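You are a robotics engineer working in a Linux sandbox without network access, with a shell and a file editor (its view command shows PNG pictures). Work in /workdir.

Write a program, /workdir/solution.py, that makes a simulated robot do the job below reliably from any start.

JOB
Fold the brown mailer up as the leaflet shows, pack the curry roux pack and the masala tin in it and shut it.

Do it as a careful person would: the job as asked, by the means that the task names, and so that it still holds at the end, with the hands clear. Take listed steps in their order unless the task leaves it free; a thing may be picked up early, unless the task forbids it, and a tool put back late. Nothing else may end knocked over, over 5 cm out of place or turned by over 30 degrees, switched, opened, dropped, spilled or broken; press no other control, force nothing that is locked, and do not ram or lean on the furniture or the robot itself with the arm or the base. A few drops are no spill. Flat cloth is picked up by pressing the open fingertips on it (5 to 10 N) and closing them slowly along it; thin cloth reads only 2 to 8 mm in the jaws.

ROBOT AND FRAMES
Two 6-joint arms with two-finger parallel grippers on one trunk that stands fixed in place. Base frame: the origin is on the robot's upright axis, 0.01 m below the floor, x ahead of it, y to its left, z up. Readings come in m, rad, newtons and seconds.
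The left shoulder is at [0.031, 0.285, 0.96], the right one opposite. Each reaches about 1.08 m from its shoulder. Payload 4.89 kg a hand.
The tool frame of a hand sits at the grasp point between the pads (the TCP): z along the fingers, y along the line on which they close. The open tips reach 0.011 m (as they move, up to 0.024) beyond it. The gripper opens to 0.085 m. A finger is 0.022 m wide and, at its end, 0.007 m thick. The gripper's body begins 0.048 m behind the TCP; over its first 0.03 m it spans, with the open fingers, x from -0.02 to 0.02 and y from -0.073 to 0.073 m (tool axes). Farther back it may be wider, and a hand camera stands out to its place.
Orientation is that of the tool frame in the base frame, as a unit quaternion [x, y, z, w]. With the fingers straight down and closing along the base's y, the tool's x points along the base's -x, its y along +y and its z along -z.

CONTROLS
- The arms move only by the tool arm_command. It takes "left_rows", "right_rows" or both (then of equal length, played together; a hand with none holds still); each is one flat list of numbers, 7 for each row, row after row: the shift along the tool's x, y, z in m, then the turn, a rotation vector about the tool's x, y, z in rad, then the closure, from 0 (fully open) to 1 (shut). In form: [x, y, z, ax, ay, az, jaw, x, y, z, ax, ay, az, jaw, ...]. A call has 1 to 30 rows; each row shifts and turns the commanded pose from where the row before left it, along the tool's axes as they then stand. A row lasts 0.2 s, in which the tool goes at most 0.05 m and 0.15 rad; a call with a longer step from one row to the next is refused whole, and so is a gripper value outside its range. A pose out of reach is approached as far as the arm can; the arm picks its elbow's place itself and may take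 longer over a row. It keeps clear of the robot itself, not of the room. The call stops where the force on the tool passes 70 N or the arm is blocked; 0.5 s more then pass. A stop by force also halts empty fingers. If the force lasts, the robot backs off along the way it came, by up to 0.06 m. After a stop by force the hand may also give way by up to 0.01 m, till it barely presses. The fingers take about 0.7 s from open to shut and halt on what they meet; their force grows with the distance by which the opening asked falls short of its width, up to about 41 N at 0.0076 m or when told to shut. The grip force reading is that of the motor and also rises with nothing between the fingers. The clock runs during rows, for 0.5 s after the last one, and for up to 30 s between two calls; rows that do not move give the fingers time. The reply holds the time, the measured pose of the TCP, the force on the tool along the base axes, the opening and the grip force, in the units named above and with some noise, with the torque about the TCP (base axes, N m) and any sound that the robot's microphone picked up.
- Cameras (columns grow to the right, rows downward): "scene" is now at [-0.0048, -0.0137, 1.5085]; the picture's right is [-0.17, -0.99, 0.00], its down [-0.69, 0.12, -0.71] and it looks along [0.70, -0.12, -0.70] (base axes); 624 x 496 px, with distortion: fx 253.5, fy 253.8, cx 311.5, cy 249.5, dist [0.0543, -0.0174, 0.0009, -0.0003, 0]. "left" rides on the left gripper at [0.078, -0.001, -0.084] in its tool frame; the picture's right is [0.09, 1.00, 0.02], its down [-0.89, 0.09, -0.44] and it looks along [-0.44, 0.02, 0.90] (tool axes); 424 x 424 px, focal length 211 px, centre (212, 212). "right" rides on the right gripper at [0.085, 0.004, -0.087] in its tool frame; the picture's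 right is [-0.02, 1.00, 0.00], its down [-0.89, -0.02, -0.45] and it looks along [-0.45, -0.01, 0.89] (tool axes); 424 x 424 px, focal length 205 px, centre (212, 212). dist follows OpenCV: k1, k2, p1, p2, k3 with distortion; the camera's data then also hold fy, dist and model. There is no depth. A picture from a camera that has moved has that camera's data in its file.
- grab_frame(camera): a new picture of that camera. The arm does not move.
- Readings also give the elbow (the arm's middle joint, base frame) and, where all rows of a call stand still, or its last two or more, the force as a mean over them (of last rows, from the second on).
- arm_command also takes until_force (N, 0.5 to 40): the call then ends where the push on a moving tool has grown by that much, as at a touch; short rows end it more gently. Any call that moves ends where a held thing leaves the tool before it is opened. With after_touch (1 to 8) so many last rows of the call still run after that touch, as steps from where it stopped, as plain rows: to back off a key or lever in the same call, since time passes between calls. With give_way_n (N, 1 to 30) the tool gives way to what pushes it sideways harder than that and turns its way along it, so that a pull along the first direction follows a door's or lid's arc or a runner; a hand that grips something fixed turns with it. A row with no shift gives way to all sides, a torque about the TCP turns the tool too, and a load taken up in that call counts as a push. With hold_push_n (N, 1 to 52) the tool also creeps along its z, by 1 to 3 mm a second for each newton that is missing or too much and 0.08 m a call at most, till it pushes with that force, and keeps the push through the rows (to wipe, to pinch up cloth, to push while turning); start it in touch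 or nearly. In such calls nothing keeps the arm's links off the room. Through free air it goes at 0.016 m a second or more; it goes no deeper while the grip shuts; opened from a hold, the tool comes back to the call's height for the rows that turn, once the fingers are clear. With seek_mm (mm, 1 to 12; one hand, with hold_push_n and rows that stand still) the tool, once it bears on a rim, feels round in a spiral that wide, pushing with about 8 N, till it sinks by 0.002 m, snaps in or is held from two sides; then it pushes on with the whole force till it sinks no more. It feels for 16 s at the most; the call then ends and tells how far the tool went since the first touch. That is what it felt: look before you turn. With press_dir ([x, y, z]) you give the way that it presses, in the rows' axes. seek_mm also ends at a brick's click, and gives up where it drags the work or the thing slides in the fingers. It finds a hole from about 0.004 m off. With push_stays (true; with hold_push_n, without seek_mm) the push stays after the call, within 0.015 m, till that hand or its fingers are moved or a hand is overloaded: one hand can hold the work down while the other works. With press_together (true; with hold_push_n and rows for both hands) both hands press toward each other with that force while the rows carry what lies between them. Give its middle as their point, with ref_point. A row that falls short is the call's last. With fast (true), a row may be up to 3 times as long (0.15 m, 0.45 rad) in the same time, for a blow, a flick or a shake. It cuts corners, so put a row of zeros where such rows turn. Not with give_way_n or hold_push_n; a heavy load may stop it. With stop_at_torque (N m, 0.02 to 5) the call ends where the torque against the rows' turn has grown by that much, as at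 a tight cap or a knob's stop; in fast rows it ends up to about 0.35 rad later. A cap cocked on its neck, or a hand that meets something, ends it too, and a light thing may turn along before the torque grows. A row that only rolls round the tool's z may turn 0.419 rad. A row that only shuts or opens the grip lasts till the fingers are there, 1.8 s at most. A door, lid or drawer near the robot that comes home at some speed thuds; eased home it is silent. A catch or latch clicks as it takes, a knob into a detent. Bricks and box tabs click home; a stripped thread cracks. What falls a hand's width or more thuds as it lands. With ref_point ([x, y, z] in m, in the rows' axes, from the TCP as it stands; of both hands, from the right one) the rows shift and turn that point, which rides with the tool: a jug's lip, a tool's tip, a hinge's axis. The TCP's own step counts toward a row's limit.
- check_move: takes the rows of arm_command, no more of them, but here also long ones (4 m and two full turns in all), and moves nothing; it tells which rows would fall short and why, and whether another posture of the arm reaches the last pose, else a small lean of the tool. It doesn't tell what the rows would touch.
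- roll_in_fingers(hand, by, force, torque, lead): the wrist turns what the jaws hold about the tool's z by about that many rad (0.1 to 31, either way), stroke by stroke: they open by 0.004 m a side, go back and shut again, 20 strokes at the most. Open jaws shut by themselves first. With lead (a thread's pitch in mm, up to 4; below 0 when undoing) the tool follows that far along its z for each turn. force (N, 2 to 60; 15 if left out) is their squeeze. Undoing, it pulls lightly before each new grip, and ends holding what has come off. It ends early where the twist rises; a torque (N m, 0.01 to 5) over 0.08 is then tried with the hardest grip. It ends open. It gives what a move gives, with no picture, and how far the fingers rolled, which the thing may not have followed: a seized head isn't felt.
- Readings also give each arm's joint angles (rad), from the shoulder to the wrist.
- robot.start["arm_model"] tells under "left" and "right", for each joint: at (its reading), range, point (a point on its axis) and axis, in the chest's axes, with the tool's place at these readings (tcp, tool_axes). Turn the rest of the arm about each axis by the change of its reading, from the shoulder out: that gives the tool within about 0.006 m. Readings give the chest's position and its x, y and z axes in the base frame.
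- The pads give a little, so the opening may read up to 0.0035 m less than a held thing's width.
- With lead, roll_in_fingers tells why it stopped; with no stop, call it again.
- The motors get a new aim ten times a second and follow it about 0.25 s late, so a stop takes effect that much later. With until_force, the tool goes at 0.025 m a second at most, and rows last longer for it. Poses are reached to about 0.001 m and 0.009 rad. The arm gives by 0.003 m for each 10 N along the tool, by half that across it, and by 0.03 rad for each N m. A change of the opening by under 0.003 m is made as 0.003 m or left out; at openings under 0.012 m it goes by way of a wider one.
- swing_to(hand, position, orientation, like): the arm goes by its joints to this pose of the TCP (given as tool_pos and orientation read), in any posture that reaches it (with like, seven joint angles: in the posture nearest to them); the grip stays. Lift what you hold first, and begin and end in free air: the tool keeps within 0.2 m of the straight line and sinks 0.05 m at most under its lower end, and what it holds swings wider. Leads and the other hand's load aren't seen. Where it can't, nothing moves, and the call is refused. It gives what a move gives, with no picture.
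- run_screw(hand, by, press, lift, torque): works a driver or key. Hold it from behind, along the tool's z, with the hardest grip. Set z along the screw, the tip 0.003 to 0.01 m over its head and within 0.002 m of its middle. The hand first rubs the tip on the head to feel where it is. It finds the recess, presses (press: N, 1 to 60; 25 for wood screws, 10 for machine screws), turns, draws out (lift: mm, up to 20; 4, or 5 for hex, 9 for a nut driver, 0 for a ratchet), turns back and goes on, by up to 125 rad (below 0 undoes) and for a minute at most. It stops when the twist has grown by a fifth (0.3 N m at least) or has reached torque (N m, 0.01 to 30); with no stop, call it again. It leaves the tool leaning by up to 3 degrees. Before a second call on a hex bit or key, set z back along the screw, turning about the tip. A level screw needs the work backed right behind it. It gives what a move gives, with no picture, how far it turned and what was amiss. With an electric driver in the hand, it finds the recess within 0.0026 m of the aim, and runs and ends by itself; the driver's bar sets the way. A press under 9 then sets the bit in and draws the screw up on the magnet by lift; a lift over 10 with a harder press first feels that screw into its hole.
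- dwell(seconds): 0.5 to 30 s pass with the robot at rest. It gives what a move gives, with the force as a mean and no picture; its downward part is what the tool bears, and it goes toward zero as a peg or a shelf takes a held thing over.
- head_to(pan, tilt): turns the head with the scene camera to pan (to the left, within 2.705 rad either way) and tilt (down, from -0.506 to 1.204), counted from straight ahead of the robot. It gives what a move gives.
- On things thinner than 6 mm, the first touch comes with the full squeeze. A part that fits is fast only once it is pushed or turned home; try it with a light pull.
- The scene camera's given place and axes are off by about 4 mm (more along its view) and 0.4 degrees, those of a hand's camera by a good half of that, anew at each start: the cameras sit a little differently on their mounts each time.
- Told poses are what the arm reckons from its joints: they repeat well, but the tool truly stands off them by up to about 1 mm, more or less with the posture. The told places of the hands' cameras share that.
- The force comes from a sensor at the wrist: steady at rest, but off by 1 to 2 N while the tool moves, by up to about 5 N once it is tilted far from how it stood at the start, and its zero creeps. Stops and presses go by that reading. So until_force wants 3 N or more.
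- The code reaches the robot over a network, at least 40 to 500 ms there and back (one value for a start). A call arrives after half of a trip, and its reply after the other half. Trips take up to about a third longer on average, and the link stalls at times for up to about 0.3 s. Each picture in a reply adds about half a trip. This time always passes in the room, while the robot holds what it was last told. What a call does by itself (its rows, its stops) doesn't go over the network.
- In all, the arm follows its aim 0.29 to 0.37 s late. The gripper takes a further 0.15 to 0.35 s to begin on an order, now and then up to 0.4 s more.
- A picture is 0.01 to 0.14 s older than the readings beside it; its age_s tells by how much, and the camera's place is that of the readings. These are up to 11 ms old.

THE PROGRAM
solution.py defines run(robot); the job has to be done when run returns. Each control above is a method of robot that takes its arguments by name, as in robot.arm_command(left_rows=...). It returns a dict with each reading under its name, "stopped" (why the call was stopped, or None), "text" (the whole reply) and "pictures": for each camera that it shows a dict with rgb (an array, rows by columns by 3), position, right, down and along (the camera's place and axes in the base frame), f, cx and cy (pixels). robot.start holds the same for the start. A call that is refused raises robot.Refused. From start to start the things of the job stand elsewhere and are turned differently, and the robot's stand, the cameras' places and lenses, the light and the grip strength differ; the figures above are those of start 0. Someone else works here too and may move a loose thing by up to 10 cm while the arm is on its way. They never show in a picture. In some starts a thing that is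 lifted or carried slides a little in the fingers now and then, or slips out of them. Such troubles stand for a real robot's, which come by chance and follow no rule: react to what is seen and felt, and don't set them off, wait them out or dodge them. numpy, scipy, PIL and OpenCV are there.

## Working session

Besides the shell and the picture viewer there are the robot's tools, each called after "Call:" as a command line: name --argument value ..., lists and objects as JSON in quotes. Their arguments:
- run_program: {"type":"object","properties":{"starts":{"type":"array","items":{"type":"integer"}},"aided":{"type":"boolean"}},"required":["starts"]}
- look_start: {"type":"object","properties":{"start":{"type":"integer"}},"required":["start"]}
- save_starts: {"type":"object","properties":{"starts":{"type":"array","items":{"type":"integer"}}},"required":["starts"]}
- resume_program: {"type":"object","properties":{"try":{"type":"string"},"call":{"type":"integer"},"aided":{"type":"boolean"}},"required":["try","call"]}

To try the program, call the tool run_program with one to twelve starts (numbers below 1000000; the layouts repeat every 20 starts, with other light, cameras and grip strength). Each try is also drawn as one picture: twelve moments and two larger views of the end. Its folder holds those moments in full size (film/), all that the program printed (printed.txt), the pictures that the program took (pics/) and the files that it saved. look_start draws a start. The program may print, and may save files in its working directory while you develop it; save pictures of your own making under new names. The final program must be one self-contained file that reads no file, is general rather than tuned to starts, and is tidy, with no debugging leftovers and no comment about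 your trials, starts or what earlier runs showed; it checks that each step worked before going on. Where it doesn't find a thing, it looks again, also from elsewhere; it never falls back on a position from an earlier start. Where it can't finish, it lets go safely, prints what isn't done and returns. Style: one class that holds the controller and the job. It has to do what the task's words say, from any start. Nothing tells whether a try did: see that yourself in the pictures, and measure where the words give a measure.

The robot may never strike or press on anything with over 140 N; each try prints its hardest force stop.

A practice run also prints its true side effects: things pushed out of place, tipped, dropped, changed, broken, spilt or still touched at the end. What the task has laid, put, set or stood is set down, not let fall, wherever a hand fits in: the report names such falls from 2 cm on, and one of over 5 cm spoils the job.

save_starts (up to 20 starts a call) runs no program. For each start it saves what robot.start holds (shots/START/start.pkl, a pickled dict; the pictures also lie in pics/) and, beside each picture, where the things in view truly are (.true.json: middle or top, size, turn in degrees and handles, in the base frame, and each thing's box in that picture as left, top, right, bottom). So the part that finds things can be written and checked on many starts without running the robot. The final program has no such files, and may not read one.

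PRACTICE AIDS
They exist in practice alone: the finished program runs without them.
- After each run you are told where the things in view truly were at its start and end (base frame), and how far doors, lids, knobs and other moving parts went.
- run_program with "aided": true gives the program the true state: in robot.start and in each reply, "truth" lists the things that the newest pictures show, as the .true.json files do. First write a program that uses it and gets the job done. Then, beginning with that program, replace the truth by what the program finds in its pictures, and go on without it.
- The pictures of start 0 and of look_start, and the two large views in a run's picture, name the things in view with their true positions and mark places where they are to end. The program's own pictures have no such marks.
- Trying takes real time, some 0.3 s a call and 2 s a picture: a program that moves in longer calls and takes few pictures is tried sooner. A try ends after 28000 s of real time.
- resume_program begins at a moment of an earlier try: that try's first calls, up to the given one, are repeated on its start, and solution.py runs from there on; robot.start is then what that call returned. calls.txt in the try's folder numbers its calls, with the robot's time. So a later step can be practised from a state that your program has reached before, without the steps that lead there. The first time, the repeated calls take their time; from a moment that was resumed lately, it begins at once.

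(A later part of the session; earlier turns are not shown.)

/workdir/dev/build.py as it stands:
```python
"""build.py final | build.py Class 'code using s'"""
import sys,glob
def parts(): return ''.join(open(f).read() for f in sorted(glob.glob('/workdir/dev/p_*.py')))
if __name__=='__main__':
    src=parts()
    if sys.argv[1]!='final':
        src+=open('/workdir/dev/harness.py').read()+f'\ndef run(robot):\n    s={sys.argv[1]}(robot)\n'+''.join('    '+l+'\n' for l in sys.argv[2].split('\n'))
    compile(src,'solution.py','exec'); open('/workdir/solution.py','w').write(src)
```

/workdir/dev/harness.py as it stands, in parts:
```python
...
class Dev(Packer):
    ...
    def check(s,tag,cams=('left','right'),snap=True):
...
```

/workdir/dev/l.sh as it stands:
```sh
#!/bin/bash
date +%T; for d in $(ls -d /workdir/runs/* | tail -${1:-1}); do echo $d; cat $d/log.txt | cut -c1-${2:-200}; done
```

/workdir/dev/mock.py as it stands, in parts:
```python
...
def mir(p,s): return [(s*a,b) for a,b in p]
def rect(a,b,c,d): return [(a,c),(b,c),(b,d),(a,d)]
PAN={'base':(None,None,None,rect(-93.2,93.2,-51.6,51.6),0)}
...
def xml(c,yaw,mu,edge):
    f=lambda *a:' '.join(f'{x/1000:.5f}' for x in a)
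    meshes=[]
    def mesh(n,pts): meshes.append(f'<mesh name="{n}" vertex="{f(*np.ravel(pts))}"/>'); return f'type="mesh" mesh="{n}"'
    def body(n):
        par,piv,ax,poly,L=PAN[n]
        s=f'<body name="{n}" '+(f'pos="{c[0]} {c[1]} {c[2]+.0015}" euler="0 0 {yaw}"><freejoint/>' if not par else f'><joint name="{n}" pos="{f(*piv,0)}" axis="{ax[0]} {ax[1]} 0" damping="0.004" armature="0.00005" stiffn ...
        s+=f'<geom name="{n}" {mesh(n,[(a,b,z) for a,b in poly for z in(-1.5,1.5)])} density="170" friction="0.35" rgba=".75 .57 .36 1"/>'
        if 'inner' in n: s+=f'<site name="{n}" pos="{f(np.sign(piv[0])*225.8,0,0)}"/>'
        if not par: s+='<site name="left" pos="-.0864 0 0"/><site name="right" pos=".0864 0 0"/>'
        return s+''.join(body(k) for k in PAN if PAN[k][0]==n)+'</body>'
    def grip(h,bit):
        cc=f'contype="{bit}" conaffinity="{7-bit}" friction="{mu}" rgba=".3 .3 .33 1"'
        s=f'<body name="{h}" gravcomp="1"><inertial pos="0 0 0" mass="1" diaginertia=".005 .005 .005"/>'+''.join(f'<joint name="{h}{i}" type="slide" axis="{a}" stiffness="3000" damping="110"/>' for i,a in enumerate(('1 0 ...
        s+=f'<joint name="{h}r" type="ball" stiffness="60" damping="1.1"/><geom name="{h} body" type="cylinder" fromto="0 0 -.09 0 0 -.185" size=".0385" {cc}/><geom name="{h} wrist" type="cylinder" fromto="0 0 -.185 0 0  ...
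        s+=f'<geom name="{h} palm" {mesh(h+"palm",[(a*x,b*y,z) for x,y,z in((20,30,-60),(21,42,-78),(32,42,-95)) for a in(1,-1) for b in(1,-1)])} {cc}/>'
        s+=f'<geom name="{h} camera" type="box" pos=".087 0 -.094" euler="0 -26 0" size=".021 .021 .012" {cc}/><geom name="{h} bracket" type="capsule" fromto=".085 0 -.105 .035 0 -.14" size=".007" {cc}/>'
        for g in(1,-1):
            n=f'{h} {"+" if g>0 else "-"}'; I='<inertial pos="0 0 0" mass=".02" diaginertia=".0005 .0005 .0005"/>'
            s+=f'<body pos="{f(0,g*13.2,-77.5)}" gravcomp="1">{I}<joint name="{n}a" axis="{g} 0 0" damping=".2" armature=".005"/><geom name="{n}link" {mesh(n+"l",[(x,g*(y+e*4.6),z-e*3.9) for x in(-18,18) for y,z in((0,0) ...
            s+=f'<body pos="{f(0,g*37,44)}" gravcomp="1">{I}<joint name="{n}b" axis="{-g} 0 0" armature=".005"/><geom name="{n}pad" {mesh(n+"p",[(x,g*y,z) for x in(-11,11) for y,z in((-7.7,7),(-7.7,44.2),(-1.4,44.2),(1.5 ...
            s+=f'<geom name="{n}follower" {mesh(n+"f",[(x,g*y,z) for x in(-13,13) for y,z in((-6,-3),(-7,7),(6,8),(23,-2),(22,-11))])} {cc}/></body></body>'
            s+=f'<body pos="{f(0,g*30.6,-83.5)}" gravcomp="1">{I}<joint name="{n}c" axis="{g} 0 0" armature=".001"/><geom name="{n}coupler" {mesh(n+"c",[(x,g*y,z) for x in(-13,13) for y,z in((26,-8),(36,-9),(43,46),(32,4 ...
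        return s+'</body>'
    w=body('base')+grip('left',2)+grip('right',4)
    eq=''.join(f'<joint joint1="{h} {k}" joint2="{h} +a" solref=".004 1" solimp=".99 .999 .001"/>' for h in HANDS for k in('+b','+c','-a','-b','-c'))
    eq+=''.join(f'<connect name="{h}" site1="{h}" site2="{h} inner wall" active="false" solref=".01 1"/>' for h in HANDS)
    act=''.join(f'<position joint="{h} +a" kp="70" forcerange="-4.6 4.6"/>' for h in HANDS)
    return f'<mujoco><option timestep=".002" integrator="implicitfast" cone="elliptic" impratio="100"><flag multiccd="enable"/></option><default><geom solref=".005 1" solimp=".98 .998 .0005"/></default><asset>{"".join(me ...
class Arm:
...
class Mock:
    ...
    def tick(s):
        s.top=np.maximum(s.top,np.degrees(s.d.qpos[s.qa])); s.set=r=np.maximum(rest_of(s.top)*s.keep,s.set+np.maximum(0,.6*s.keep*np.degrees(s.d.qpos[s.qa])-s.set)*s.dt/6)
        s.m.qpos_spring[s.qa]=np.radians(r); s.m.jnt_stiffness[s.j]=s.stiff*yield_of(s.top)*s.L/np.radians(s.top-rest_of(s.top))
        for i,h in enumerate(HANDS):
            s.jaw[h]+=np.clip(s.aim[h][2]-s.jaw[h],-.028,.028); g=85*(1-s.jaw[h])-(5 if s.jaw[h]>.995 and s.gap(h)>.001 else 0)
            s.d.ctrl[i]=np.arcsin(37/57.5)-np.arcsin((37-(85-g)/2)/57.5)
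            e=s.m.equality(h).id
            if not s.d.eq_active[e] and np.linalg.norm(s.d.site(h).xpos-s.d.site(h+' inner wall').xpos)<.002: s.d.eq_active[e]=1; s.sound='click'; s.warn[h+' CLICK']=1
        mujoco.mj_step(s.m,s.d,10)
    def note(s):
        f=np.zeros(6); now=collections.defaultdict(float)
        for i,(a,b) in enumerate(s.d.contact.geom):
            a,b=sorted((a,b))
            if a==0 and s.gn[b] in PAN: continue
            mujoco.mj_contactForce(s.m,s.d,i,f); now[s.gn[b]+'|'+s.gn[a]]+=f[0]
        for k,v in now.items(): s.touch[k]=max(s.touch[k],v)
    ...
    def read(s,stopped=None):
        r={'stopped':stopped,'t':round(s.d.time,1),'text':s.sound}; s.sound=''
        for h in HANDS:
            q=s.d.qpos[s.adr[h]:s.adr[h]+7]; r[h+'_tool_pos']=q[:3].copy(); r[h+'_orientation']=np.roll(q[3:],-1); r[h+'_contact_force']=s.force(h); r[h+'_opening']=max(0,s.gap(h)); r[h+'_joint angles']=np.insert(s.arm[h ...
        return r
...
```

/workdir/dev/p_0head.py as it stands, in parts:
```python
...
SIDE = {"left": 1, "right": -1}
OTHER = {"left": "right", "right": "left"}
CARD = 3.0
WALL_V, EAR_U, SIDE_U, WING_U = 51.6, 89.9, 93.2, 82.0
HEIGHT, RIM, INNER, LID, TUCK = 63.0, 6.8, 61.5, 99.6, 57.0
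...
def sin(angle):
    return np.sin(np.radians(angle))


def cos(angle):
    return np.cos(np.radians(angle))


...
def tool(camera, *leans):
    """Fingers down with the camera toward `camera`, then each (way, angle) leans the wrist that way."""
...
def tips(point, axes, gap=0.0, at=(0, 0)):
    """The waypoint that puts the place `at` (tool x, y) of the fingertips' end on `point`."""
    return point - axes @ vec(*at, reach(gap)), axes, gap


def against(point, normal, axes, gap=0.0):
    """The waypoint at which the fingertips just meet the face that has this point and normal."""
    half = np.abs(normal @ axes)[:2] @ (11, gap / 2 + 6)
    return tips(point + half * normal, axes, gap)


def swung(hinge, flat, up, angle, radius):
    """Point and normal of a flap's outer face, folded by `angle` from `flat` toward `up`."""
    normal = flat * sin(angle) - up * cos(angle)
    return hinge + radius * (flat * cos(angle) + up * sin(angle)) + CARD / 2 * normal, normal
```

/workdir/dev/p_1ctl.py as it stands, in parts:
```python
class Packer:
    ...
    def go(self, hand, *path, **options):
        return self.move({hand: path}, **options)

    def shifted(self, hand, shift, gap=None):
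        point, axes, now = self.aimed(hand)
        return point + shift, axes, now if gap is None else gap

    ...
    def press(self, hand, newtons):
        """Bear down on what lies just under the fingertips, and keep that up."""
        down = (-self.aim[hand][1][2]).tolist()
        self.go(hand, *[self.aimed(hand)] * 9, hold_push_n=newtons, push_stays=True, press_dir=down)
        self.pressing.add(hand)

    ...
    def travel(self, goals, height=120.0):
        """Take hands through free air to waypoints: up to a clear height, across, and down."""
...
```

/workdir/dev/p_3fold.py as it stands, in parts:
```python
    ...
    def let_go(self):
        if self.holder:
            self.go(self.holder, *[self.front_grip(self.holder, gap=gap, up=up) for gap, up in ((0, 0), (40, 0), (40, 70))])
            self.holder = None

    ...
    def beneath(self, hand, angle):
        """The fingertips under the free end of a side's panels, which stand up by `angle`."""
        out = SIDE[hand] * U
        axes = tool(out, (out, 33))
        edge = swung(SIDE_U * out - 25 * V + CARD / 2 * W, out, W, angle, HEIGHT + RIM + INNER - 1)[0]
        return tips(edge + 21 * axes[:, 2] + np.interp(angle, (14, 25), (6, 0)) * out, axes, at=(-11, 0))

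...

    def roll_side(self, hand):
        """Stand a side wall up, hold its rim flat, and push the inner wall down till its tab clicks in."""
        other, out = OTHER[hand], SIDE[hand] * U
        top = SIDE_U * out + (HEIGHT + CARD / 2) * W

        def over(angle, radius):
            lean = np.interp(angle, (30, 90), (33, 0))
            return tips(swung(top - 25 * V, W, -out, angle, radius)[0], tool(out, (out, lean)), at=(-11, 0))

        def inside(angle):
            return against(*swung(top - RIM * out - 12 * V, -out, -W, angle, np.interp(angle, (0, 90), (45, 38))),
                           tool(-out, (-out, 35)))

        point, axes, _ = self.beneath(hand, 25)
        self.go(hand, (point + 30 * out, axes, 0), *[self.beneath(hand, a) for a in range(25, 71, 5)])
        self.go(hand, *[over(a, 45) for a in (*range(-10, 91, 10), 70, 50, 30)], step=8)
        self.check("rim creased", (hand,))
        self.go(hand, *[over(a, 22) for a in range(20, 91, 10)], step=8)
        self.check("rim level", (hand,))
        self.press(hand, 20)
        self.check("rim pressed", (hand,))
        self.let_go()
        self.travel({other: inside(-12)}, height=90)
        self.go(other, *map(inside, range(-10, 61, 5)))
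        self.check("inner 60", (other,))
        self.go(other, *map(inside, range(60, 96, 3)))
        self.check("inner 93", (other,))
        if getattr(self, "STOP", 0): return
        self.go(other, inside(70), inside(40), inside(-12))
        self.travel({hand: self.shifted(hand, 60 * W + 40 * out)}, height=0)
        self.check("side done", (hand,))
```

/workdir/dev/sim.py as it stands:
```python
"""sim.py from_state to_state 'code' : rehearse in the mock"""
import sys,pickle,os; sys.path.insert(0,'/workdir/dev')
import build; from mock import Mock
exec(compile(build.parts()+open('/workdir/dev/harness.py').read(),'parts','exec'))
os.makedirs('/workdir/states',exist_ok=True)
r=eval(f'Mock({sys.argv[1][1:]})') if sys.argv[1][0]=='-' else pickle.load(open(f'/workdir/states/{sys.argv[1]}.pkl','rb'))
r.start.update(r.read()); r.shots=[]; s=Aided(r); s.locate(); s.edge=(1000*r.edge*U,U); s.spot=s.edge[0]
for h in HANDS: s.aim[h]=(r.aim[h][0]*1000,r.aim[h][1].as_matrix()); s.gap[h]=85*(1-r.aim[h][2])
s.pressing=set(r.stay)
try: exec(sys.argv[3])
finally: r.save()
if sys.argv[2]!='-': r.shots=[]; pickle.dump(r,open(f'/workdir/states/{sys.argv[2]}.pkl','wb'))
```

View /workdir/pics/m.png

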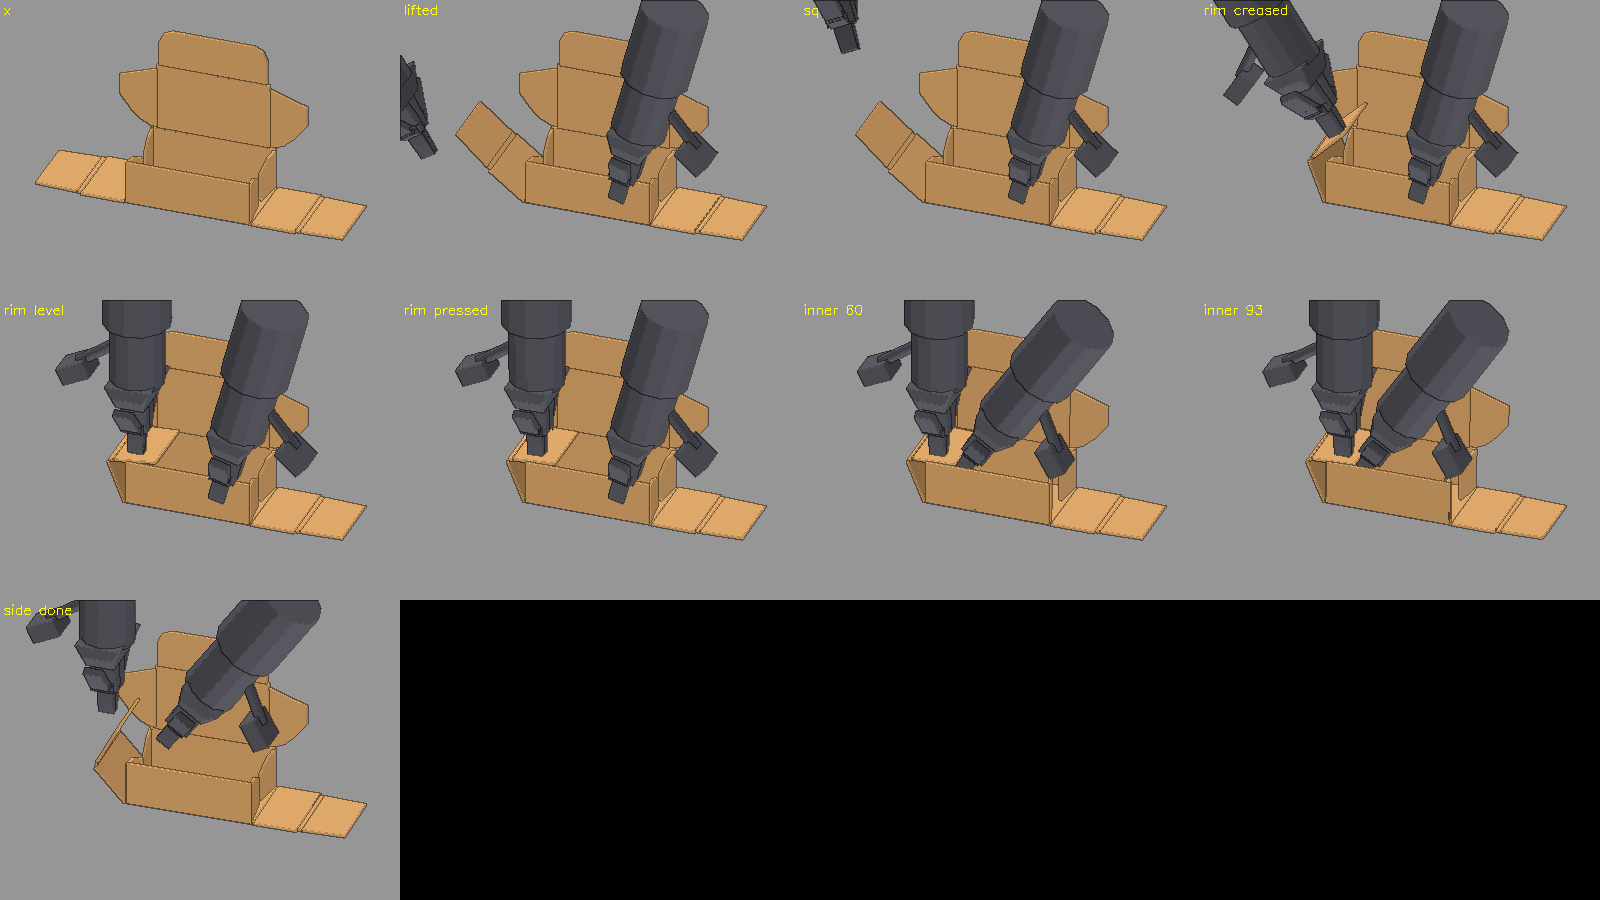

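```bash
cd /workdir && python3 - <<'EOF'
s=open('dev/p_3fold.py').read()
s=s.replace('''        def over(angle, radius):
            lean = np.interp(angle, (30, 90), (33, 0))
            return tips(swung(top - 25 * V, W, -out, angle, radius)[0], tool(out, (out, lean)), at=(-11, 0))
''','''        def over(angle, radius, wall=90):
            hinge = top + HEIGHT * (out * cos(wall) + W * (sin(wall) - 1)) - 25 * V
            share = np.interp(angle, (30, 90), (0, 1))
            axes = tool(out, (out, 33 - 33 * share), (-V, 12 * share))
            return tips(swung(hinge, W, -out, angle, radius)[0], axes, at=(-11, 0))
''')
s=s.replace("tool(-out, (-out, 35)))","tool(-out, (-out, 29)))")
s=s.replace('''(*range(-10, 91, 10), 70, 50, 30)], step=8)''','''range(-10, 91, 10)], step=8)''')
s=s.replace('''        self.go(hand, *[over(a, 22) for a in range(20, 91, 10)], step=8)
''','''        self.go(hand, over(50, 45, 75), over(0, 45, 50), *[over(wall - 45, 19, wall) for wall in range(40, 91, 10)],
                *[over(a, a / 15 + 16) for a in range(50, 91, 10)], step=8)
''')
open('dev/p_3fold.py','w').write(s)
EOF
python3 dev/sim.py - b2 'r.preset({"front wall":151,"back wall":151}); r.preset({f"{a} {b} ear":163 for a in("left","right") for b in("front","back")}); s.locate(); s.lift_side("right"); s.square_back("right")' >/dev/null
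python3 dev/sim.py b2 - 's.holder="left"; s.az=0; s.el=15; s.roll_side("right")' | grep -v astray
```

```text
[31.6] rim creased: F=91 B=90 lfe=97 rfe=97 lbe=97 rbe=97 LO=88 LT=85 LI=11 | [ 0.1 -0.3  2.3] yaw 0 tilt 1 Fl [ 1.1 -0.4  5.7] Fr [0.  1.8 4. ] gaps 2.6 2.2
        l+pad|Fwall:55 l-pad|Fwall:53 lBear|base:1 louter|lBear:5 louter|lFear:4 r+pad|linner:3 r-pad|linner:5 r-pad|lid:1 rBear|base:1 {'arms': 142}
[38.9] rim level: LO=79 LT=92 LI=9 | [-0.1 -0.5  2.8] yaw 0 tilt 1 Fl [ 1.8 -2.8  7.3] Fr [-0.7  5.1  7.8] gaps 2.6 0.4
        l+pad|Fwall:44 l-pad|Fwall:42 linner|Fwall:3 r+pad|linner:1 r-pad|linner:8 {'arms': 155}
[40.9] rim pressed: B=91 LT=96 LI=6 | [-0.2 -1.3  1.5] yaw 0 tilt 0 Fl [-0.1 -3.   6.1] Fr [-2.5 -0.8 20.7] gaps 2.5 0.0
        l+pad|Fwall:59 l-pad|Fwall:58 linner|lBear:6 linner|lFear:4 r-pad|linner:21 {'arms': 163}
[47.0] inner 60: B=88 lfe=94 lbe=92 LO=88 LT=95 LI=38 | [-12.8  -3.8   1.5] yaw 1 tilt 0 Fl [ 0.9 -0.   0.5] Fr [ 0.6 -0.9  4.1] gaps 0.0 0.0
        l+pad|Fwall:20 l+pad|linner:9 l-coupler|lid:2 l-pad|Fwall:19 l-pad|linner:6 linner|lBear:32 linner|lFear:24 r-pad|linner:28 {'arms': 104}
[49.7] inner 93: LT=98 LI=43 | [-25.3  -4.1   1.5] yaw 1 tilt 0 Fl [ 4.7 -0.   3.4] Fr [-3.7  0.  -1. ] gaps 0.0 0.0
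        l+pad|linner:2 l-pad|linner:0 linner|lBear:1 linner|lFear:2 lwall top|lBear:1 lwall top|lFear:2 r+pad|l+link:4 r-pad|linner:4 {'arms': 94}
[53.2] side done: B=89 lfe=97 lbe=97 LO=50 LT=56 LI=24 | [-9.5 -1.4  1.7] yaw 3 tilt 0 Fl [ 0. -0. -0.] Fr [0. 0. 0.] gaps 0.0 0.0
        l+pad|linner:1 l-coupler|lid:1 linner|lBear:1 r-pad|linner:2 {'arms': 102}
```

View /workdir/pics/m.png

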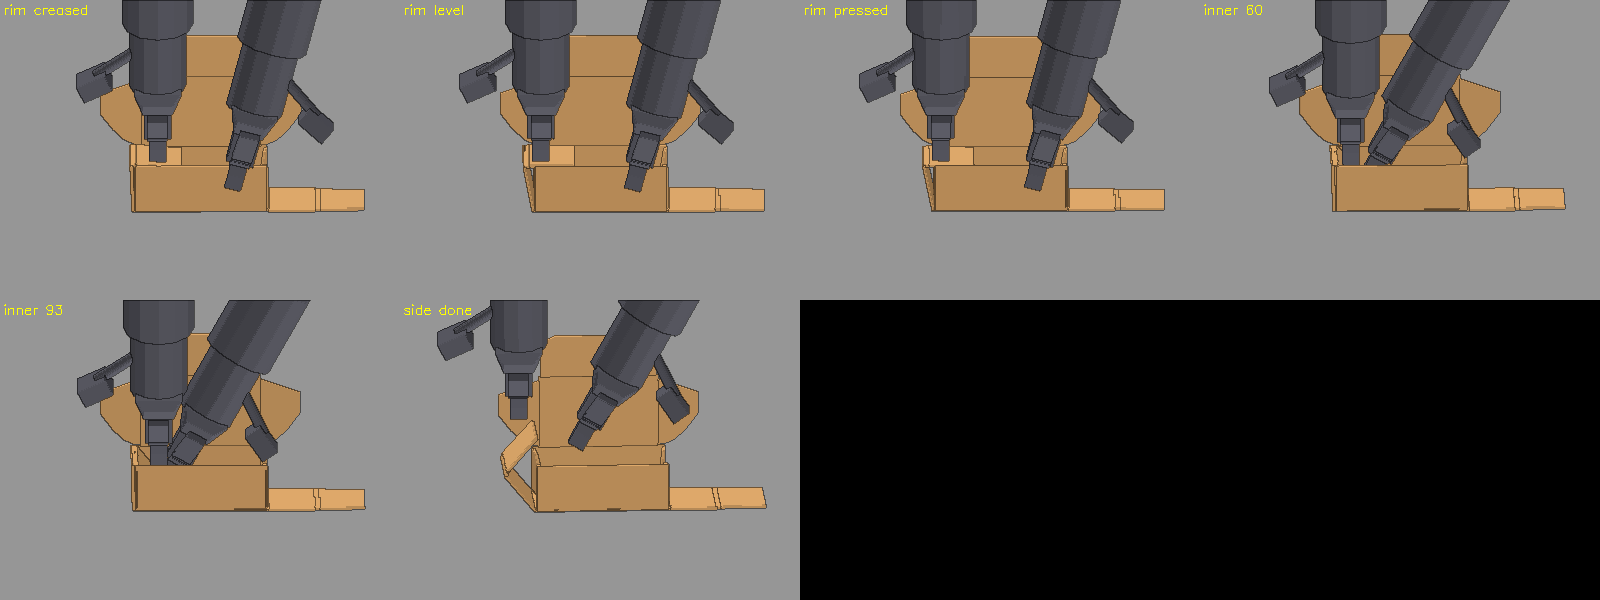

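```bash
cd /workdir && python3 - <<'EOF'
s=open('dev/p_3fold.py').read()
a=s.index('        def over(angle'); b=s.index('        def inside(')
s=s[:a]+'''        def finger(point, lean=38):
            return tips(point - 25 * V, tool(out, (out, lean), (-V, 10)), at=(-11, 0))

        def outer(angle, radius):
            return swung(top - HEIGHT * W, out, W, angle, radius)[0]

        def over(angle, radius):
            return finger(swung(top, W, -out, angle, radius)[0] + W, min(38, 90 - angle))

'''+s[b:]
a=s.index('        self.go(hand, over(50, 45, 75)'); b=s.index('        self.check("rim level"')
s=s[:a]+'''        self.go(hand, over(50, 45), finger(outer(60, 100)), finger(outer(35, 75)), finger(outer(38, 60)), step=20)
        self.go(hand, *[finger(outer(a, 57)) for a in range(45, 91, 9)], finger(outer(90, 63)), step=8)
        self.check("outer up", (hand,))
        self.go(hand, *[over(a, 17) for a in range(50, 91, 8)], step=5)
'''+s[b:]
s=s.replace("range(-10, 91, 10)], step=8)","range(-10, 81, 10)], step=8)")
open('dev/p_3fold.py','w').write(s)
EOF
python3 dev/sim.py b2 - 's.holder="left"; s.az=0; s.el=15; s.roll_side("right")' | grep -v astray
```

```text
[31.2] rim creased: F=92 B=88 lfe=97 rfe=97 lbe=97 rbe=97 LO=90 LT=72 LI=11 | [ 0.5 -0.3  3.8] yaw 0 tilt 2 Fl [1.4 1.3 4.9] Fr [0.  1.5 4.3] gaps 2.6 2.4
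        l+pad|Fwall:55 l-pad|Fwall:53 lBear|base:1 louter|lBear:2 louter|lFear:3 r+pad|linner:3 r-pad|linner:5 r-pad|lid:1 rBear|base:1 {'arms': 166}
[36.7] outer up: F=90 B=90 LT=36 LI=5 | [0.6 0.2 1.7] yaw 0 tilt 0 Fl [1.5 0.4 4.5] Fr [-2.4 -0.1  0.1] gaps 2.6 0.5
        l+pad|Fwall:52 l-pad|Fwall:52 r+pad|louter:1 r-pad|linner:4 r-pad|louter:1 {'arms': 184}
[38.7] rim level: B=91 LT=78 LI=10 | [ 0.2 -0.5  1.5] yaw 0 tilt 0 Fl [-0.7  0.8  7. ] Fr [ 0.2 -6.   8.6] gaps 2.6 0.0
        l+pad|Fwall:46 l-pad|Fwall:45 linner|Bwall:2 linner|llid wing:1 louter|lBear:1 louter|lFear:2 lwall top|Fwall:3 r-pad|linner:9 r-pad|lwall top:5 {'arms': 169}
[40.8] rim pressed: B=90 LO=89 LT=91 LI=5 | [-0.1 -0.6  1.5] yaw 0 tilt 0 Fl [1.7 1.3 1.3] Fr [ 0.4 -0.5 19.3] gaps 2.6 0.0
        l+pad|Fwall:53 l-pad|Fwall:52 r-pad|linner:10 r-pad|lwall top:14 {'arms': 168}
[46.9] inner 60: B=88 lfe=90 lbe=90 LT=99 LI=45 | [-0.4 -3.5  2.4] yaw 1 tilt 1 Fl [0. 0. 0.] Fr [-0.7 -6.1 21.7] gaps 0.0 0.0
        l+pad|Fwall:23 l+pad|linner:5 l-coupler|lid:2 l-pad|Fwall:22 l-pad|linner:4 linner|lBear:13 linner|lFear:8 lwall top|lBear:7 lwall top|lFear:7 r-pad|linner:10 r-pad|lwall top:22 {'arms': 107}
[49.5] inner 93: LT=94 LI=81 | [-3.5 -1.1  1.5] yaw 2 tilt 0 Fl [5.1 3.4 0.3] Fr [-3.4 -7.9 21.7] gaps 0.0 0.0
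        l+pad|linner:5 l-pad|linner:4 linner|base:5 linner|lBear:4 linner|lFear:4 lwall top|lBear:6 lwall top|lFear:6 r-pad|lwall top:22 {'arms': 97}
[53.0] side done: B=89 lfe=97 lbe=97 LO=53 LT=56 LI=41 | [1.9 0.6 1.6] yaw 3 tilt 0 Fl [0. 0. 0.] Fr [0. 0. 0.] gaps 2.8 0.0
        l+pad|linner:2 louter|lBear:1 louter|lFear:1 r-pad|linner:2 r-pad|lwall top:22 {'arms': 105}
```

View /workdir/pics/m.png

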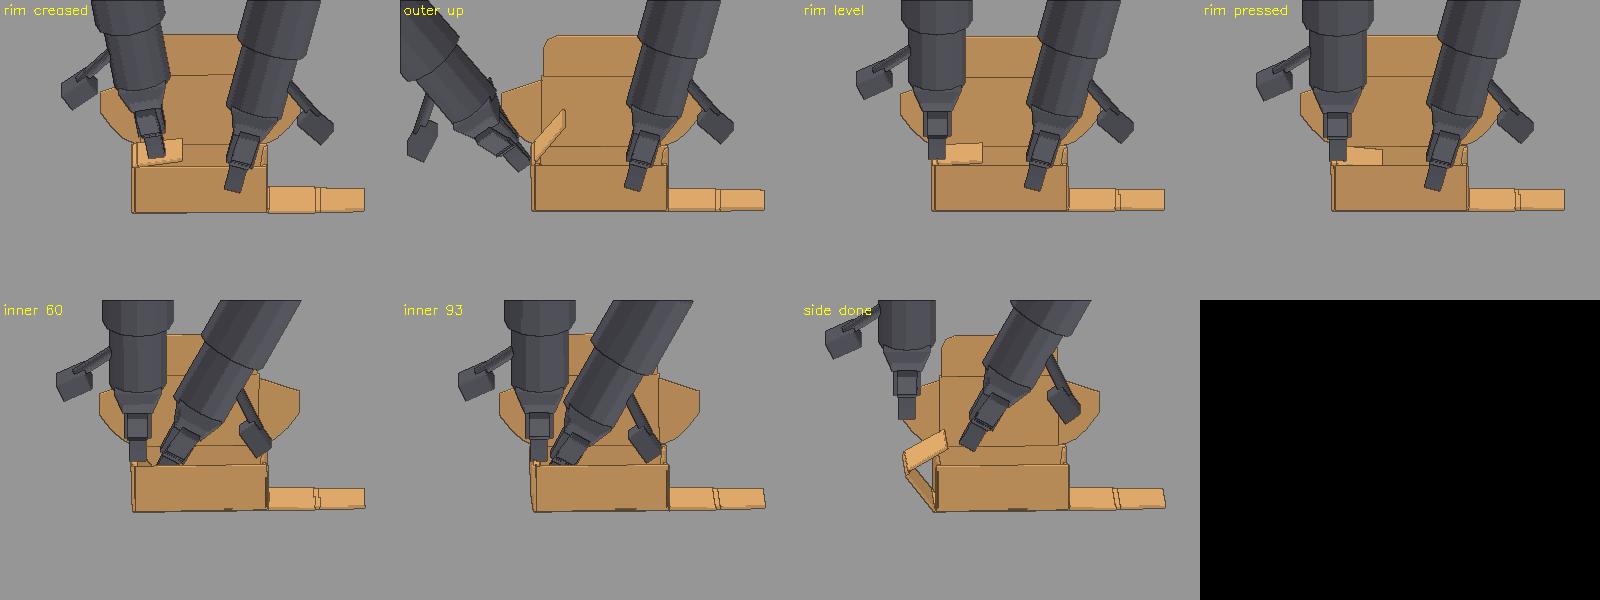

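```bash
cd /workdir && python3 - <<'EOF'
s=open('dev/p_3fold.py').read()
s=s.replace('''        self.go(other, *map(inside, range(60, 96, 3)))
        self.check("inner 93", (other,))
''','''        for a in (75, 87, 94, 101):
            self.go(other, inside(a), step=2)
            self.check(f"inner {a}", (other,))
''')
open('dev/p_3fold.py','w').write(s)
EOF
python3 dev/build.py Aided 's.resume(741.); s.holder="left"; s.lift_side("right"); s.check("lifted"); s.square_back("right"); s.check("sq"); s.roll_side("right")'
```

```text
(no output)
```

Call:
resume_program --try "022_start7" --call 80 --aided true

```text
start 7: the program ran to its end; ended at 325 s after 41 calls; force stops 0; side effects: none; picture: runs/023_start7/film.png
truly, at the start (base frame, m): brown mailer middle [0.753, 0.076, 0.742], turned -86.0 degrees; curry roux pack middle [0.983, 0.39, 0.75], turned 91.0 degrees; brown mailer inside top [0.757, 0.077, 0.744], turned -86.0 degrees; masala tin middle [0.907, -0.109, 0.749], turned -24.0 degrees; brown mailer right inner wall middle [0.767, -0.117, 0.742], turned to -0.0 degrees (shut 90.0, open 0.0); brown mailer right wall top middle [0.764, -0.083, 0.742], turned to -0.0 degrees (shut 90.0, open 0.0); brown mailer left inner wall middle [0.738, 0.27, 0.742], turned to -0.0 degrees (shut 90.0, open 0.0); brown mailer right front ear middle [0.679, -0.042, 0.742], turned to -0.0 degrees (shut 90.0, open 0.0); brown mailer right outer wall middle [0.762, -0.048, 0.742], turned to -0.0 degrees (shut 90.0, open 0.0); brown mailer left wall top middle [0.741, 0.236, 0.742], turned to -0.0 degrees (shut 90.0, open 0.0); brown mailer left front ear middle [0.663, 0.183, 0.742], turned to -0.0 degrees (shut 90.0, open 0.0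); brown mailer left outer wall middle [0.744, 0.201, 0.742], turned to -0.0 degrees (shut 90.0, open 0.0); brown mailer right back ear middle [0.842, -0.03, 0.742], turned to 0.0 degrees (shut 90.0, open 0.0); brown mailer left back ear middle [0.826, 0.195, 0.742], turned to 0.0 degrees (shut 90.0, open 0.0); brown mailer front wall middle [0.67, 0.07, 0.742], turned to 0.0 degrees (shut 90.0, open 0.0); brown mailer right lid wing middle [0.924, -0.016, 0.742], turned to 0.0 degrees (shut 90.0, open 0.0)
truly, at the end (base frame, m): brown mailer middle [0.711, -0.011, 0.742], turned 100.0 degrees; curry roux pack middle [0.983, 0.39, 0.75], turned 91.0 degrees; brown mailer inside top [0.707, -0.012, 0.744], turned 100.0 degrees; masala tin middle [0.941, -0.099, 0.749], turned -56.0 degrees; brown mailer left inner wall middle [0.73, -0.114, 0.816], turned to 33.9 degrees (shut 90.0, open 0.0); brown mailer front wall middle [0.762, -0.002, 0.773], turned to 89.0 degrees (shut 90.0, open 0.0); brown mailer lid middle [0.659, -0.021, 0.855], turned to 0.3 degrees (shut 90.0, open 0.0); brown mailer left lid wing middle [0.678, -0.124, 0.855], turned to -1.4 degrees (shut 90.0, open 0.0); brown mailer left front ear middle [0.756, -0.092, 0.773], turned to 96.6 degrees (shut 90.0, open 0.0); brown mailer left wall top middle [0.735, -0.14, 0.795], turned to 58.6 degrees (shut 90.0, open 0.0); brown mailer back wall middle [0.66, -0.021, 0.774], turned to 89.1 degrees (shut 90.0, open 0.0); brown mailer left outer wall middle [0.732, -0.122, 0.767], turned to 51.9 degrees (shut 90.0, open 0.0); brown mailer tuck flap middle [0.659, -0.021, 0.933], turned to 1.1 degrees (shut 90.0, open 0.0); brown mailer right lid wing middle [0.64, 0.082, 0.855], turned to 0.7 degrees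 (shut 90.0, open 0.0); brown mailer right outer wall middle [0.688, 0.112, 0.742], turned to 0.0 degrees (shut 90.0, open 0.0); brown mailer right wall top middle [0.682, 0.146, 0.742], turned to -0.0 degrees (shut 90.0, open 0.0)
truly, parts that move: brown mailer right inner wall turns from 90 (shut) to 0 (open) degrees: -0 at the start, -0 to -0 on the way, -0 at the end; brown mailer right wall top turns from 90 (shut) to 0 (open) degrees: -0 at the start, -0 to -0 on the way, -0 at the end; brown mailer left inner wall turns from 90 (shut) to 0 (open) degrees: -0 at the start, -0 to 61.1 on the way, 33.9 at the end; brown mailer right front ear turns from 90 (shut) to 0 (open) degrees: -0 at the start, -36.1 to 167.8 on the way, 100.3 at the end; brown mailer right outer wall turns from 90 (shut) to 0 (open) degrees: -0 at the start, -0 to 0.8 on the way, 0 at the end; brown mailer left wall top turns from 90 (shut) to 0 (open) degrees: -0 at the start, -0 to 98.8 on the way, 58.6 at the end; brown mailer left front ear turns from 90 (shut) to 0 (open) degrees: -0 at the start, -36.1 to 165.9 on the way, 96.6 at the end; brown mailer left outer wall turns from 90 (shut) to 0 (open) degrees: -0 at the start, -0.1 to 90.6 on the way, 51.9 at the end
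```

```bash
cd /workdir && sh dev/l.sh | grep -v astray
```

```text
13:53:10
/workdir/runs/023_start7
    frame [725.7   0.4 741. ] 89.83379294447325
[270.8] 1 lifted: F=90 B=76 lfe=99 rfe=100 rbe=93 LO=33 LT=1 LI=1 | [-0.4 -0.3  1. ] yaw 0 tilt 0 Fl [-2.7  0.9 10.8] Fr [-0.9 -0.1 -2.2] gaps 2.9 0.0
[280.7] 2 sq: B=92 lid=1 lw=-2 | [-0.4 -0.3  1. ] yaw 0 tilt 0 Fl [-1.8  1.1 10.6] Fr [-1.2 -0.4 -0.9] gaps 2.9 0.0
[289.4] 3 rim creased: lbe=92 LO=90 LT=70 LI=10 | [-0.4 -1.3  1. ] yaw 0 tilt 0 Fl [-0.4  0.6 10.5] Fr [-1.3  0.3  1.7] gaps 2.9 0.0
[296.1] 4 outer up: LT=34 LI=1 | [-0.4 -1.3  1. ] yaw 0 tilt 0 Fl [ 0.5  0.9 10.7] Fr [-1.9 -0.2 -3.3] gaps 2.9 0.0
[299.0] 5 rim level: lbe=97 LT=77 LI=6 | [ 1.6 -1.3  1. ] yaw -1 tilt 0 Fl [ 2.7  0.4 10.9] Fr [-2.2  1.   4.2] gaps 2.9 0.0
[301.8] 6 rim pressed: LT=95 LI=2 | [ 1.6 -1.3  1. ] yaw -1 tilt 0 Fl [ 2.5 -0.5  9.4] Fr [-1.4  5.  20.6] gaps 2.9 0.0
[312.0] 7 inner 60: B=90 lfe=95 lbe=94 LT=99 LI=48 tuck=1 | [ 1.6 -1.3  1. ] yaw 0 tilt 0 Fl [ 2.5 -0.2  1.7] Fr [-1.3  3.3 20.4] gaps 0.0 0.0
[314.1] 8 inner 75: lfe=93 lbe=92 LI=60 | [ 0.6 -1.3  1. ] yaw 0 tilt 0 Fl [6.4 0.6 2.6] Fr [-2.2  3.  20.1] gaps 0.0 0.0
[315.9] 9 inner 87: F=89 lfe=92 lbe=91 | [-3.4  3.7  1. ] yaw 3 tilt 0 Fl [13.4  3.5  6.2] Fr [-7.3  0.1 19.9] gaps 0.0 0.0
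[317.5] 10 inner 94: lfe=90 lbe=90 | [-7.4  6.7  1. ] yaw 6 tilt 0 Fl [17.6  4.7  9.9] Fr [-9.1 -0.9 19.2] gaps 0.0 0.0
[319.1] 11 inner 101: lid=0 | [-14.5  12.7   1. ] yaw 11 tilt 0 Fl [15.9  3.  10.2] Fr [-9.4 -1.5 19.2] gaps 0.0 0.0
[324.5] 12 side done: lfe=97 lbe=96 LO=52 LT=59 LI=34 | [-11.5  14.7   1. ] yaw 10 tilt 0 Fl [-0.6  0.4 -0.4] Fr [-0.1  0.2  0.1] gaps 0.0 0.0
```

```bash
cd /workdir
python3 - <<'EOF'
s=open('dev/p_3fold.py').read()
i=s.index('    def roll_side')
s=s[:i]+'''    def roll_side(self, hand):
        """Hold a side wall up by its top corner, swing the inner wall down, and press its tab into the slot."""
        other, out = OTHER[hand], SIDE[hand] * U
        top = SIDE_U * out - 7 * V + (HEIGHT + CARD / 2) * W
        inward = tool(-out, (-out, 29), (-V, 4))

        def finger(point, lean=38):
            return tips(point, tool(out, (out, lean), (-V, 10)), at=(-11, 0))

        def outer(angle, radius):
            return finger(swung(top - HEIGHT * W, out, W, angle, radius)[0])

        def over(angle, radius):
            return finger(swung(top, W, -out, angle, radius)[0] + W, min(38, 90 - angle))

        def inside(angle):
            return against(*swung(top - RIM * out * sin(min(angle, 90)), W, -out, angle, 46), inward)

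        def home(beyond):
            return against(top - (RIM + CARD / 2 - beyond) * out - 39 * W, -out, inward)

        point, axes, _ = self.beneath(hand, 25)
        self.go(hand, (point + 30 * out, axes, 0), *[self.beneath(hand, a) for a in range(25, 71, 5)])
        self.go(hand, *[over(a, 45) for a in range(-10, 81, 10)], step=8)
        self.go(hand, over(50, 45), outer(60, 100), outer(35, 75), outer(38, 60), step=20)
        self.go(hand, *[outer(a, 57) for a in range(45, 91, 9)], outer(90, 63), over(52, 12), step=6)
        self.check("outer up", (hand,))
        self.let_go()
        self.travel({other: inside(35)}, height=130)
        self.go(other, *map(inside, range(40, 156, 5)))
        self.check("inner 65", (other,))
        for a in (-6, 0, 2, 4, 6):
            self.go(other, home(a), step=1.5)
            self.check(f"home {a}", (other,))
            if "click" in self.heard: break
        self.go(hand, *[over(a, 14) for a in range(58, 91, 8)], step=5)
        self.check("rim level", (hand,))
        self.press(hand, 25)
        self.check("rim pressed", (hand,))
        self.go(other, home(-4), step=1)
        self.check("backed", (other,))
        self.go(other, inside(155), inside(120), inside(70))
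        self.travel({hand: self.shifted(hand, 60 * W + 40 * out)}, height=0)
        self.check("side done", (other,))
'''
open('dev/p_3fold.py','w').write(s)
m=open('dev/mock.py').read()
m=m.replace('''        s+=f'<geom name="{n}" {mesh(n,[(a,b,z) for a,b in poly for z in(-1.5,1.5)])} density="170" friction="0.35" rgba=".75 .57 .36 1"/>'
''','''        polys={n:poly}
        if not par: polys={n:rect(-84.4,84.4,-51.6,51.6),**{f'base{a}{b}':mir(rect(84.4,93.2,b*10.5,b*51.6),a) for a in(1,-1) for b in(1,-1)}}
        if 'inner' in n: polys[n+' tab']=mir(rect(222,227.5,-9,9),np.sign(piv[0]))
        for k,poly in polys.items(): s+=f'<geom name="{k}" {mesh(k,[(a,b,z) for a,b in poly for z in(-1.5,1.5)])} density="170" friction="0.35" rgba=".75 .57 .36 1"/>'
''').replace("if a==0 and s.gn[b] in PAN: continue","if a==0 and (s.gn[b] in PAN or 'base' in s.gn[b]): continue").replace("xpos)<.002:","xpos)<.0012:")
open('dev/mock.py','w').write(m)
EOF
python3 dev/sim.py - b2 'r.preset({"front wall":151,"back wall":151}); r.preset({f"{a} {b} ear":163 for a in("left","right") for b in("front","back")}); s.locate(); s.lift_side("right"); s.square_back("right"); r.report()' >/dev/null
python3 dev/sim.py b2 - 's.holder="left"; s.az=0; s.el=15; s.roll_side("right")' | grep -v astray
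```

```text
[37.6] outer up: F=90 B=90 lfe=97 rfe=97 lbe=97 rbe=97 LO=82 LT=41 LI=5 | [12.7 -0.   2.7] yaw 0 tilt 1 Fl [-0.1  0.  -0.1] Fr [0. 0. 0.] gaps 2.7 0.5
        l+pad|Fwall:134 l-pad|Fwall:136 louter|lBear:1 louter|lFear:2 r+pad|linner:1 r+pad|louter:1 r-pad|linner:5 r-pad|louter:1 r-pad|lwall top:2 {'arms': 167}
[45.5] inner 65: B=84 LO=44 LT=43 LI=7 | [53.7 -8.5  1.5] yaw 0 tilt 0 Fl [ 0.6 -0.5  3.4] Fr [-1.5  0.7 -0.2] gaps 0.0 2.6
        l+follower|lFear:7 l+pad|Fwall:46 l+pad|louter:3 l-coupler|lid:1 l-follower|lBear:7 l-pad|Fwall:46 r+pad|linner:1 r-pad|linner:2 {'arms': 176}
[47.1] home -6: F=88 lfe=95 LO=39 LT=56 LI=9 | [ 51.  -11.5   1.6] yaw -1 tilt 0 Fl [ 4.3  1.5 12. ] Fr [-2.5 -1.4 -0.3] gaps 0.2 0.0
        l+coupler|lFear:3 l+follower|lFear:4 l+pad|louter:6 l-link|lBear:6 l-pad|louter:1 r-pad|linner:3 {'arms': 174}
[48.2] home 0: F=90 B=81 lfe=97 LO=34 LT=64 LI=12 | [ 50.3 -10.8   1.5] yaw 2 tilt 0 Fl [ 3.9 -4.5  5.5] Fr [-4.9  3.   0.8] gaps 0.0 0.5
        l+coupler|lFear:2 l+follower|lFear:6 l+pad|louter:7 l-coupler|lid:1 r-pad|linner:5 {'arms': 168}
[48.8] home 2: LO=31 | [53.6 -9.2  1.5] yaw 4 tilt 0 Fl [3.1 4.9 5.8] Fr [-4.5 -3.2  0. ] gaps 0.0 0.0
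        l+pad|louter:7 r+pad|linner:2 r-pad|linner:5 {'arms': 166}
[49.5] home 4: B=80 LO=29 | [ 56.4 -10.8   1.6] yaw 4 tilt 0 Fl [1.3 1.3 3.9] Fr [-1.9 -0.8  0.6] gaps 2.2 0.0
        l+pad|louter:6 l-coupler|lid:1 l-pad|louter:1 r+pad|linner:1 r-pad|linner:4 {'arms': 164}
[50.1] home 6: LO=27 | [ 57.7 -11.7   1.9] yaw 4 tilt 0 Fl [1.1 0.7 3.1] Fr [-1.6 -1.3  0.9] gaps 0.0 2.5
        l+pad|louter:4 r+pad|linner:2 {'arms': 162}
[51.3] rim level: B=78 LO=26 LT=70 LI=13 | [ 59.1 -15.6   1.6] yaw 3 tilt 0 Fl [0.4 1.  2. ] Fr [0. 0. 0.] gaps 0.2 0.0
        l+link|linner:3 l+pad|louter:5 l+pad|lwall top:2 l-coupler|lid:1 r+pad|linner:3 r-pad|linner:3 {'arms': 94}
[53.4] rim pressed: B=77 LO=18 LT=79 LI=15 | [ 65.8 -19.7   8.5] yaw 2 tilt 4 Fl [ 13.3   0.4 -16.3] Fr [-14.5  -0.5  19.3] gaps 0.3 0.0
        l+link|linner:5 l+pad|linner:8 l+pad|louter:5 l+pad|lwall top:4 l-coupler|llid wing:0 l-coupler|lid:0 l-link|linner:4 l-pad|linner:5 r+pad|linner:6 r-pad|linner:16 {'arms': 79}
[55.8] backed: LO=23 LT=69 LI=13 | [ 72.5 -19.3  10. ] yaw 2 tilt 5 Fl [ 4.9  0.3 -3.4] Fr [-5.6 -0.2  5.5] gaps 0.0 0.0
        l+link|linner:4 l+pad|linner:8 l-coupler|lid:0 l-pad|linner:5 r+link|linner:1 r+pad|linner:4 r-pad|linner:14 {'arms': 80}
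[59.3] side done: B=87 LO=47 LT=41 LI=7 | [ 73.8 -10.6   1.6] yaw 0 tilt 0 Fl [ 0. -0. -0.] Fr [0. 0. 0.] gaps 0.0 0.0
        l+pad|louter:2 l-coupler|lid:1 {'arms': 99}
```

```bash
cd /workdir && python3 - <<'EOF'
m=open('dev/mock.py').read()
m=m.replace('''{mesh(k,[(a,b,z) for a,b in poly for z in(-1.5,1.5)])} density="170"''','''{slab(k,poly)} density="600"''')
m=m.replace("    def body(n):\n","""    def slab(k,poly):
        P=np.array(poly); lo,hi=P.min(0),P.max(0)
        if len(P)==4 and ((P==lo)|(P==hi)).all(): return f'type="box" pos="{f(*(lo+hi)/2,0)}" size="{f(*(hi-lo)/2,1.5)}"'
        return mesh(k,[(a,b,z) for a,b in poly for z in(-1.5,1.5)])
    def body(n):
""")
m=m.replace('<option timestep=".002"','<option gravity="0 0 -2.8" timestep=".002"')
m=m.replace('''            s+=f'<geom name="{n}follower"''','''            s+=f'<geom name="{n}face" type="box" pos="{f(0,-g*5.8,25.5)}" size="{f(10.9,2,18.5)}" {cc}/><geom name="{n}follower"''')
open('dev/mock.py','w').write(m)
EOF
python3 dev/sim.py - b2 'r.preset({"front wall":151,"back wall":151}); r.preset({f"{a} {b} ear":163 for a in("left","right") for b in("front","back")}); s.locate(); s.lift_side("right"); s.square_back("right"); s.check("sq")' | grep -v astray
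python3 dev/sim.py b2 - 's.holder="left"; s.az=0; s.el=15; s.roll_side("right")' | grep -v astray
```

```text
[24.9] sq: F=90 B=90 lfe=97 rfe=97 lbe=97 rbe=97 LO=38 LT=2 LI=2 | [0.6 0.3 1.5] yaw 0 tilt 0 Fl [ 1.7  0.6 11.6] Fr [0. 0. 0.] gaps 3.0 0.0
        l+face|Fwall:41 l-face|Fwall:41 lBear|base:1 r+pad|linner:4 r-coupler|tuck flap:1 r-pad|linner:3 r-pad|lid:1 rBear|base:1 {'arms': 237}
[37.7] outer up: F=90 B=90 lfe=97 rfe=97 lbe=97 rbe=97 LO=90 LT=45 LI=6 | [ 0.6 -0.2  1.5] yaw 0 tilt 0 Fl [ 3.4 -0.2 11.2] Fr [0. 0. 0.] gaps 3.0 0.4
        l+face|Fwall:41 l-face|Fwall:41 louter|lBear:3 louter|lFear:3 r+pad|linner:2 r+pad|louter:2 r-pad|linner:7 r-pad|louter:2 r-pad|lwall top:1 {'arms': 169}
[45.6] inner 65: B=88 lfe=103 LO=36 | [63.7  2.3  1.5] yaw 1 tilt 0 Fl [0. 0. 0.] Fr [0. 0. 0.] gaps 0.0 2.6
        l+face|Fwall:40 l+pad|linner tab:1 l+pad|louter:2 l-coupler|llid wing:1 l-face|Fwall:40 l-pad|linner tab:1 r-pad|linner:9 {'arms': 176}
[47.2] home -6: B=86 lfe=97 LO=30 LT=53 LI=9 | [63.8 -3.8  1.6] yaw 0 tilt 0 Fl [0.4 1.2 2.1] Fr [0. 0. 0.] gaps 0.0 0.0
        l+pad|louter:3 l-pad|louter:3 r-pad|linner:3 {'arms': 174}
[48.5] home 0: B=83 LO=27 LT=58 LI=11 lid=-1 | [62.9 -9.2  1.6] yaw 1 tilt 0 Fl [0. 0. 0.] Fr [-2.2  0.8  1.3] gaps 1.5 0.5
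        l+pad|louter:10 l-coupler|llid wing:3 l-coupler|lid:7 r+pad|linner:1 r-pad|linner:4 {'arms': 168}
[49.1] home 2: B=81 | [ 61.8 -11.3   1.5] yaw 1 tilt 0 Fl [-0.2 -2.7  7. ] Fr [-2.2 -1.5 -0.3] gaps 0.0 0.0
        l+pad|louter:3 l-pad|louter:6 r-pad|linner:3 {'arms': 166}
[49.8] home 4: LT=62 LI=12 lid=-0 | [ 59.8 -13.    1.6] yaw 2 tilt 0 Fl [0.6 0.6 2.3] Fr [0. 0. 0.] gaps 2.7 0.0
        l+pad|louter:3 l-coupler|lid:1 l-pad|louter:3 {'arms': 164}
[50.4] home 6: LT=64 | [ 57.8 -14.7   1.6] yaw 1 tilt 0 Fl [ 3.1 -5.4  6.6] Fr [-2.5  1.7  0.4] gaps 0.0 2.5
        l+pad|louter:7 l+pad|lwall top:1 l-coupler|llid wing:1 r+pad|linner:3 r-pad|linner:3 {'arms': 162}
[51.6] rim level: B=77 LT=70 LI=14 | [ 58.9 -19.6   1.7] yaw 2 tilt 0 Fl [6.6 6.  3.3] Fr [-6.9 -4.4  1. ] gaps 0.0 0.0
        l+link|linner:5 l+pad|louter:5 l+pad|lwall top:4 l-pad|lwall top:7 r-pad|linner:7 {'arms': 94}
[53.7] rim pressed: B=75 LO=22 LT=79 LI=15 | [ 65.4 -22.2  13.5] yaw 2 tilt 7 Fl [ 13.8  -1.5 -16.8] Fr [-15.    1.2  19.8] gaps 0.0 0.0
        l+link|linner:4 l+pad|linner:7 l+pad|lwall top:7 l-coupler|llid wing:4 l-coupler|lid:1 l-link|linner:6 l-pad|linner:6 r+pad|linner:6 r-pad|linner:18 {'arms': 79}
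[56.1] backed: LO=26 LT=69 LI=13 | [ 72.  -21.1  13.8] yaw 2 tilt 8 Fl [ 5.  -0.1 -3.8] Fr [-5.9  0.   5.9] gaps 0.0 0.0
        l+link|linner:4 l+pad|linner:8 l-coupler|lid:1 l-pad|linner:6 r+link|linner:0 r+pad|linner:4 r-link|linner:0 r-pad|linner:17 {'arms': 80}
[59.6] side done: B=86 LO=48 LT=41 LI=7 | [ 73.5 -10.3   1.5] yaw 0 tilt 0 Fl [ 0. -0. -0.] Fr [0. 0. 0.] gaps 0.0 0.0
        l-coupler|lid:1 r+link|linner:1 {'arms': 99}
```

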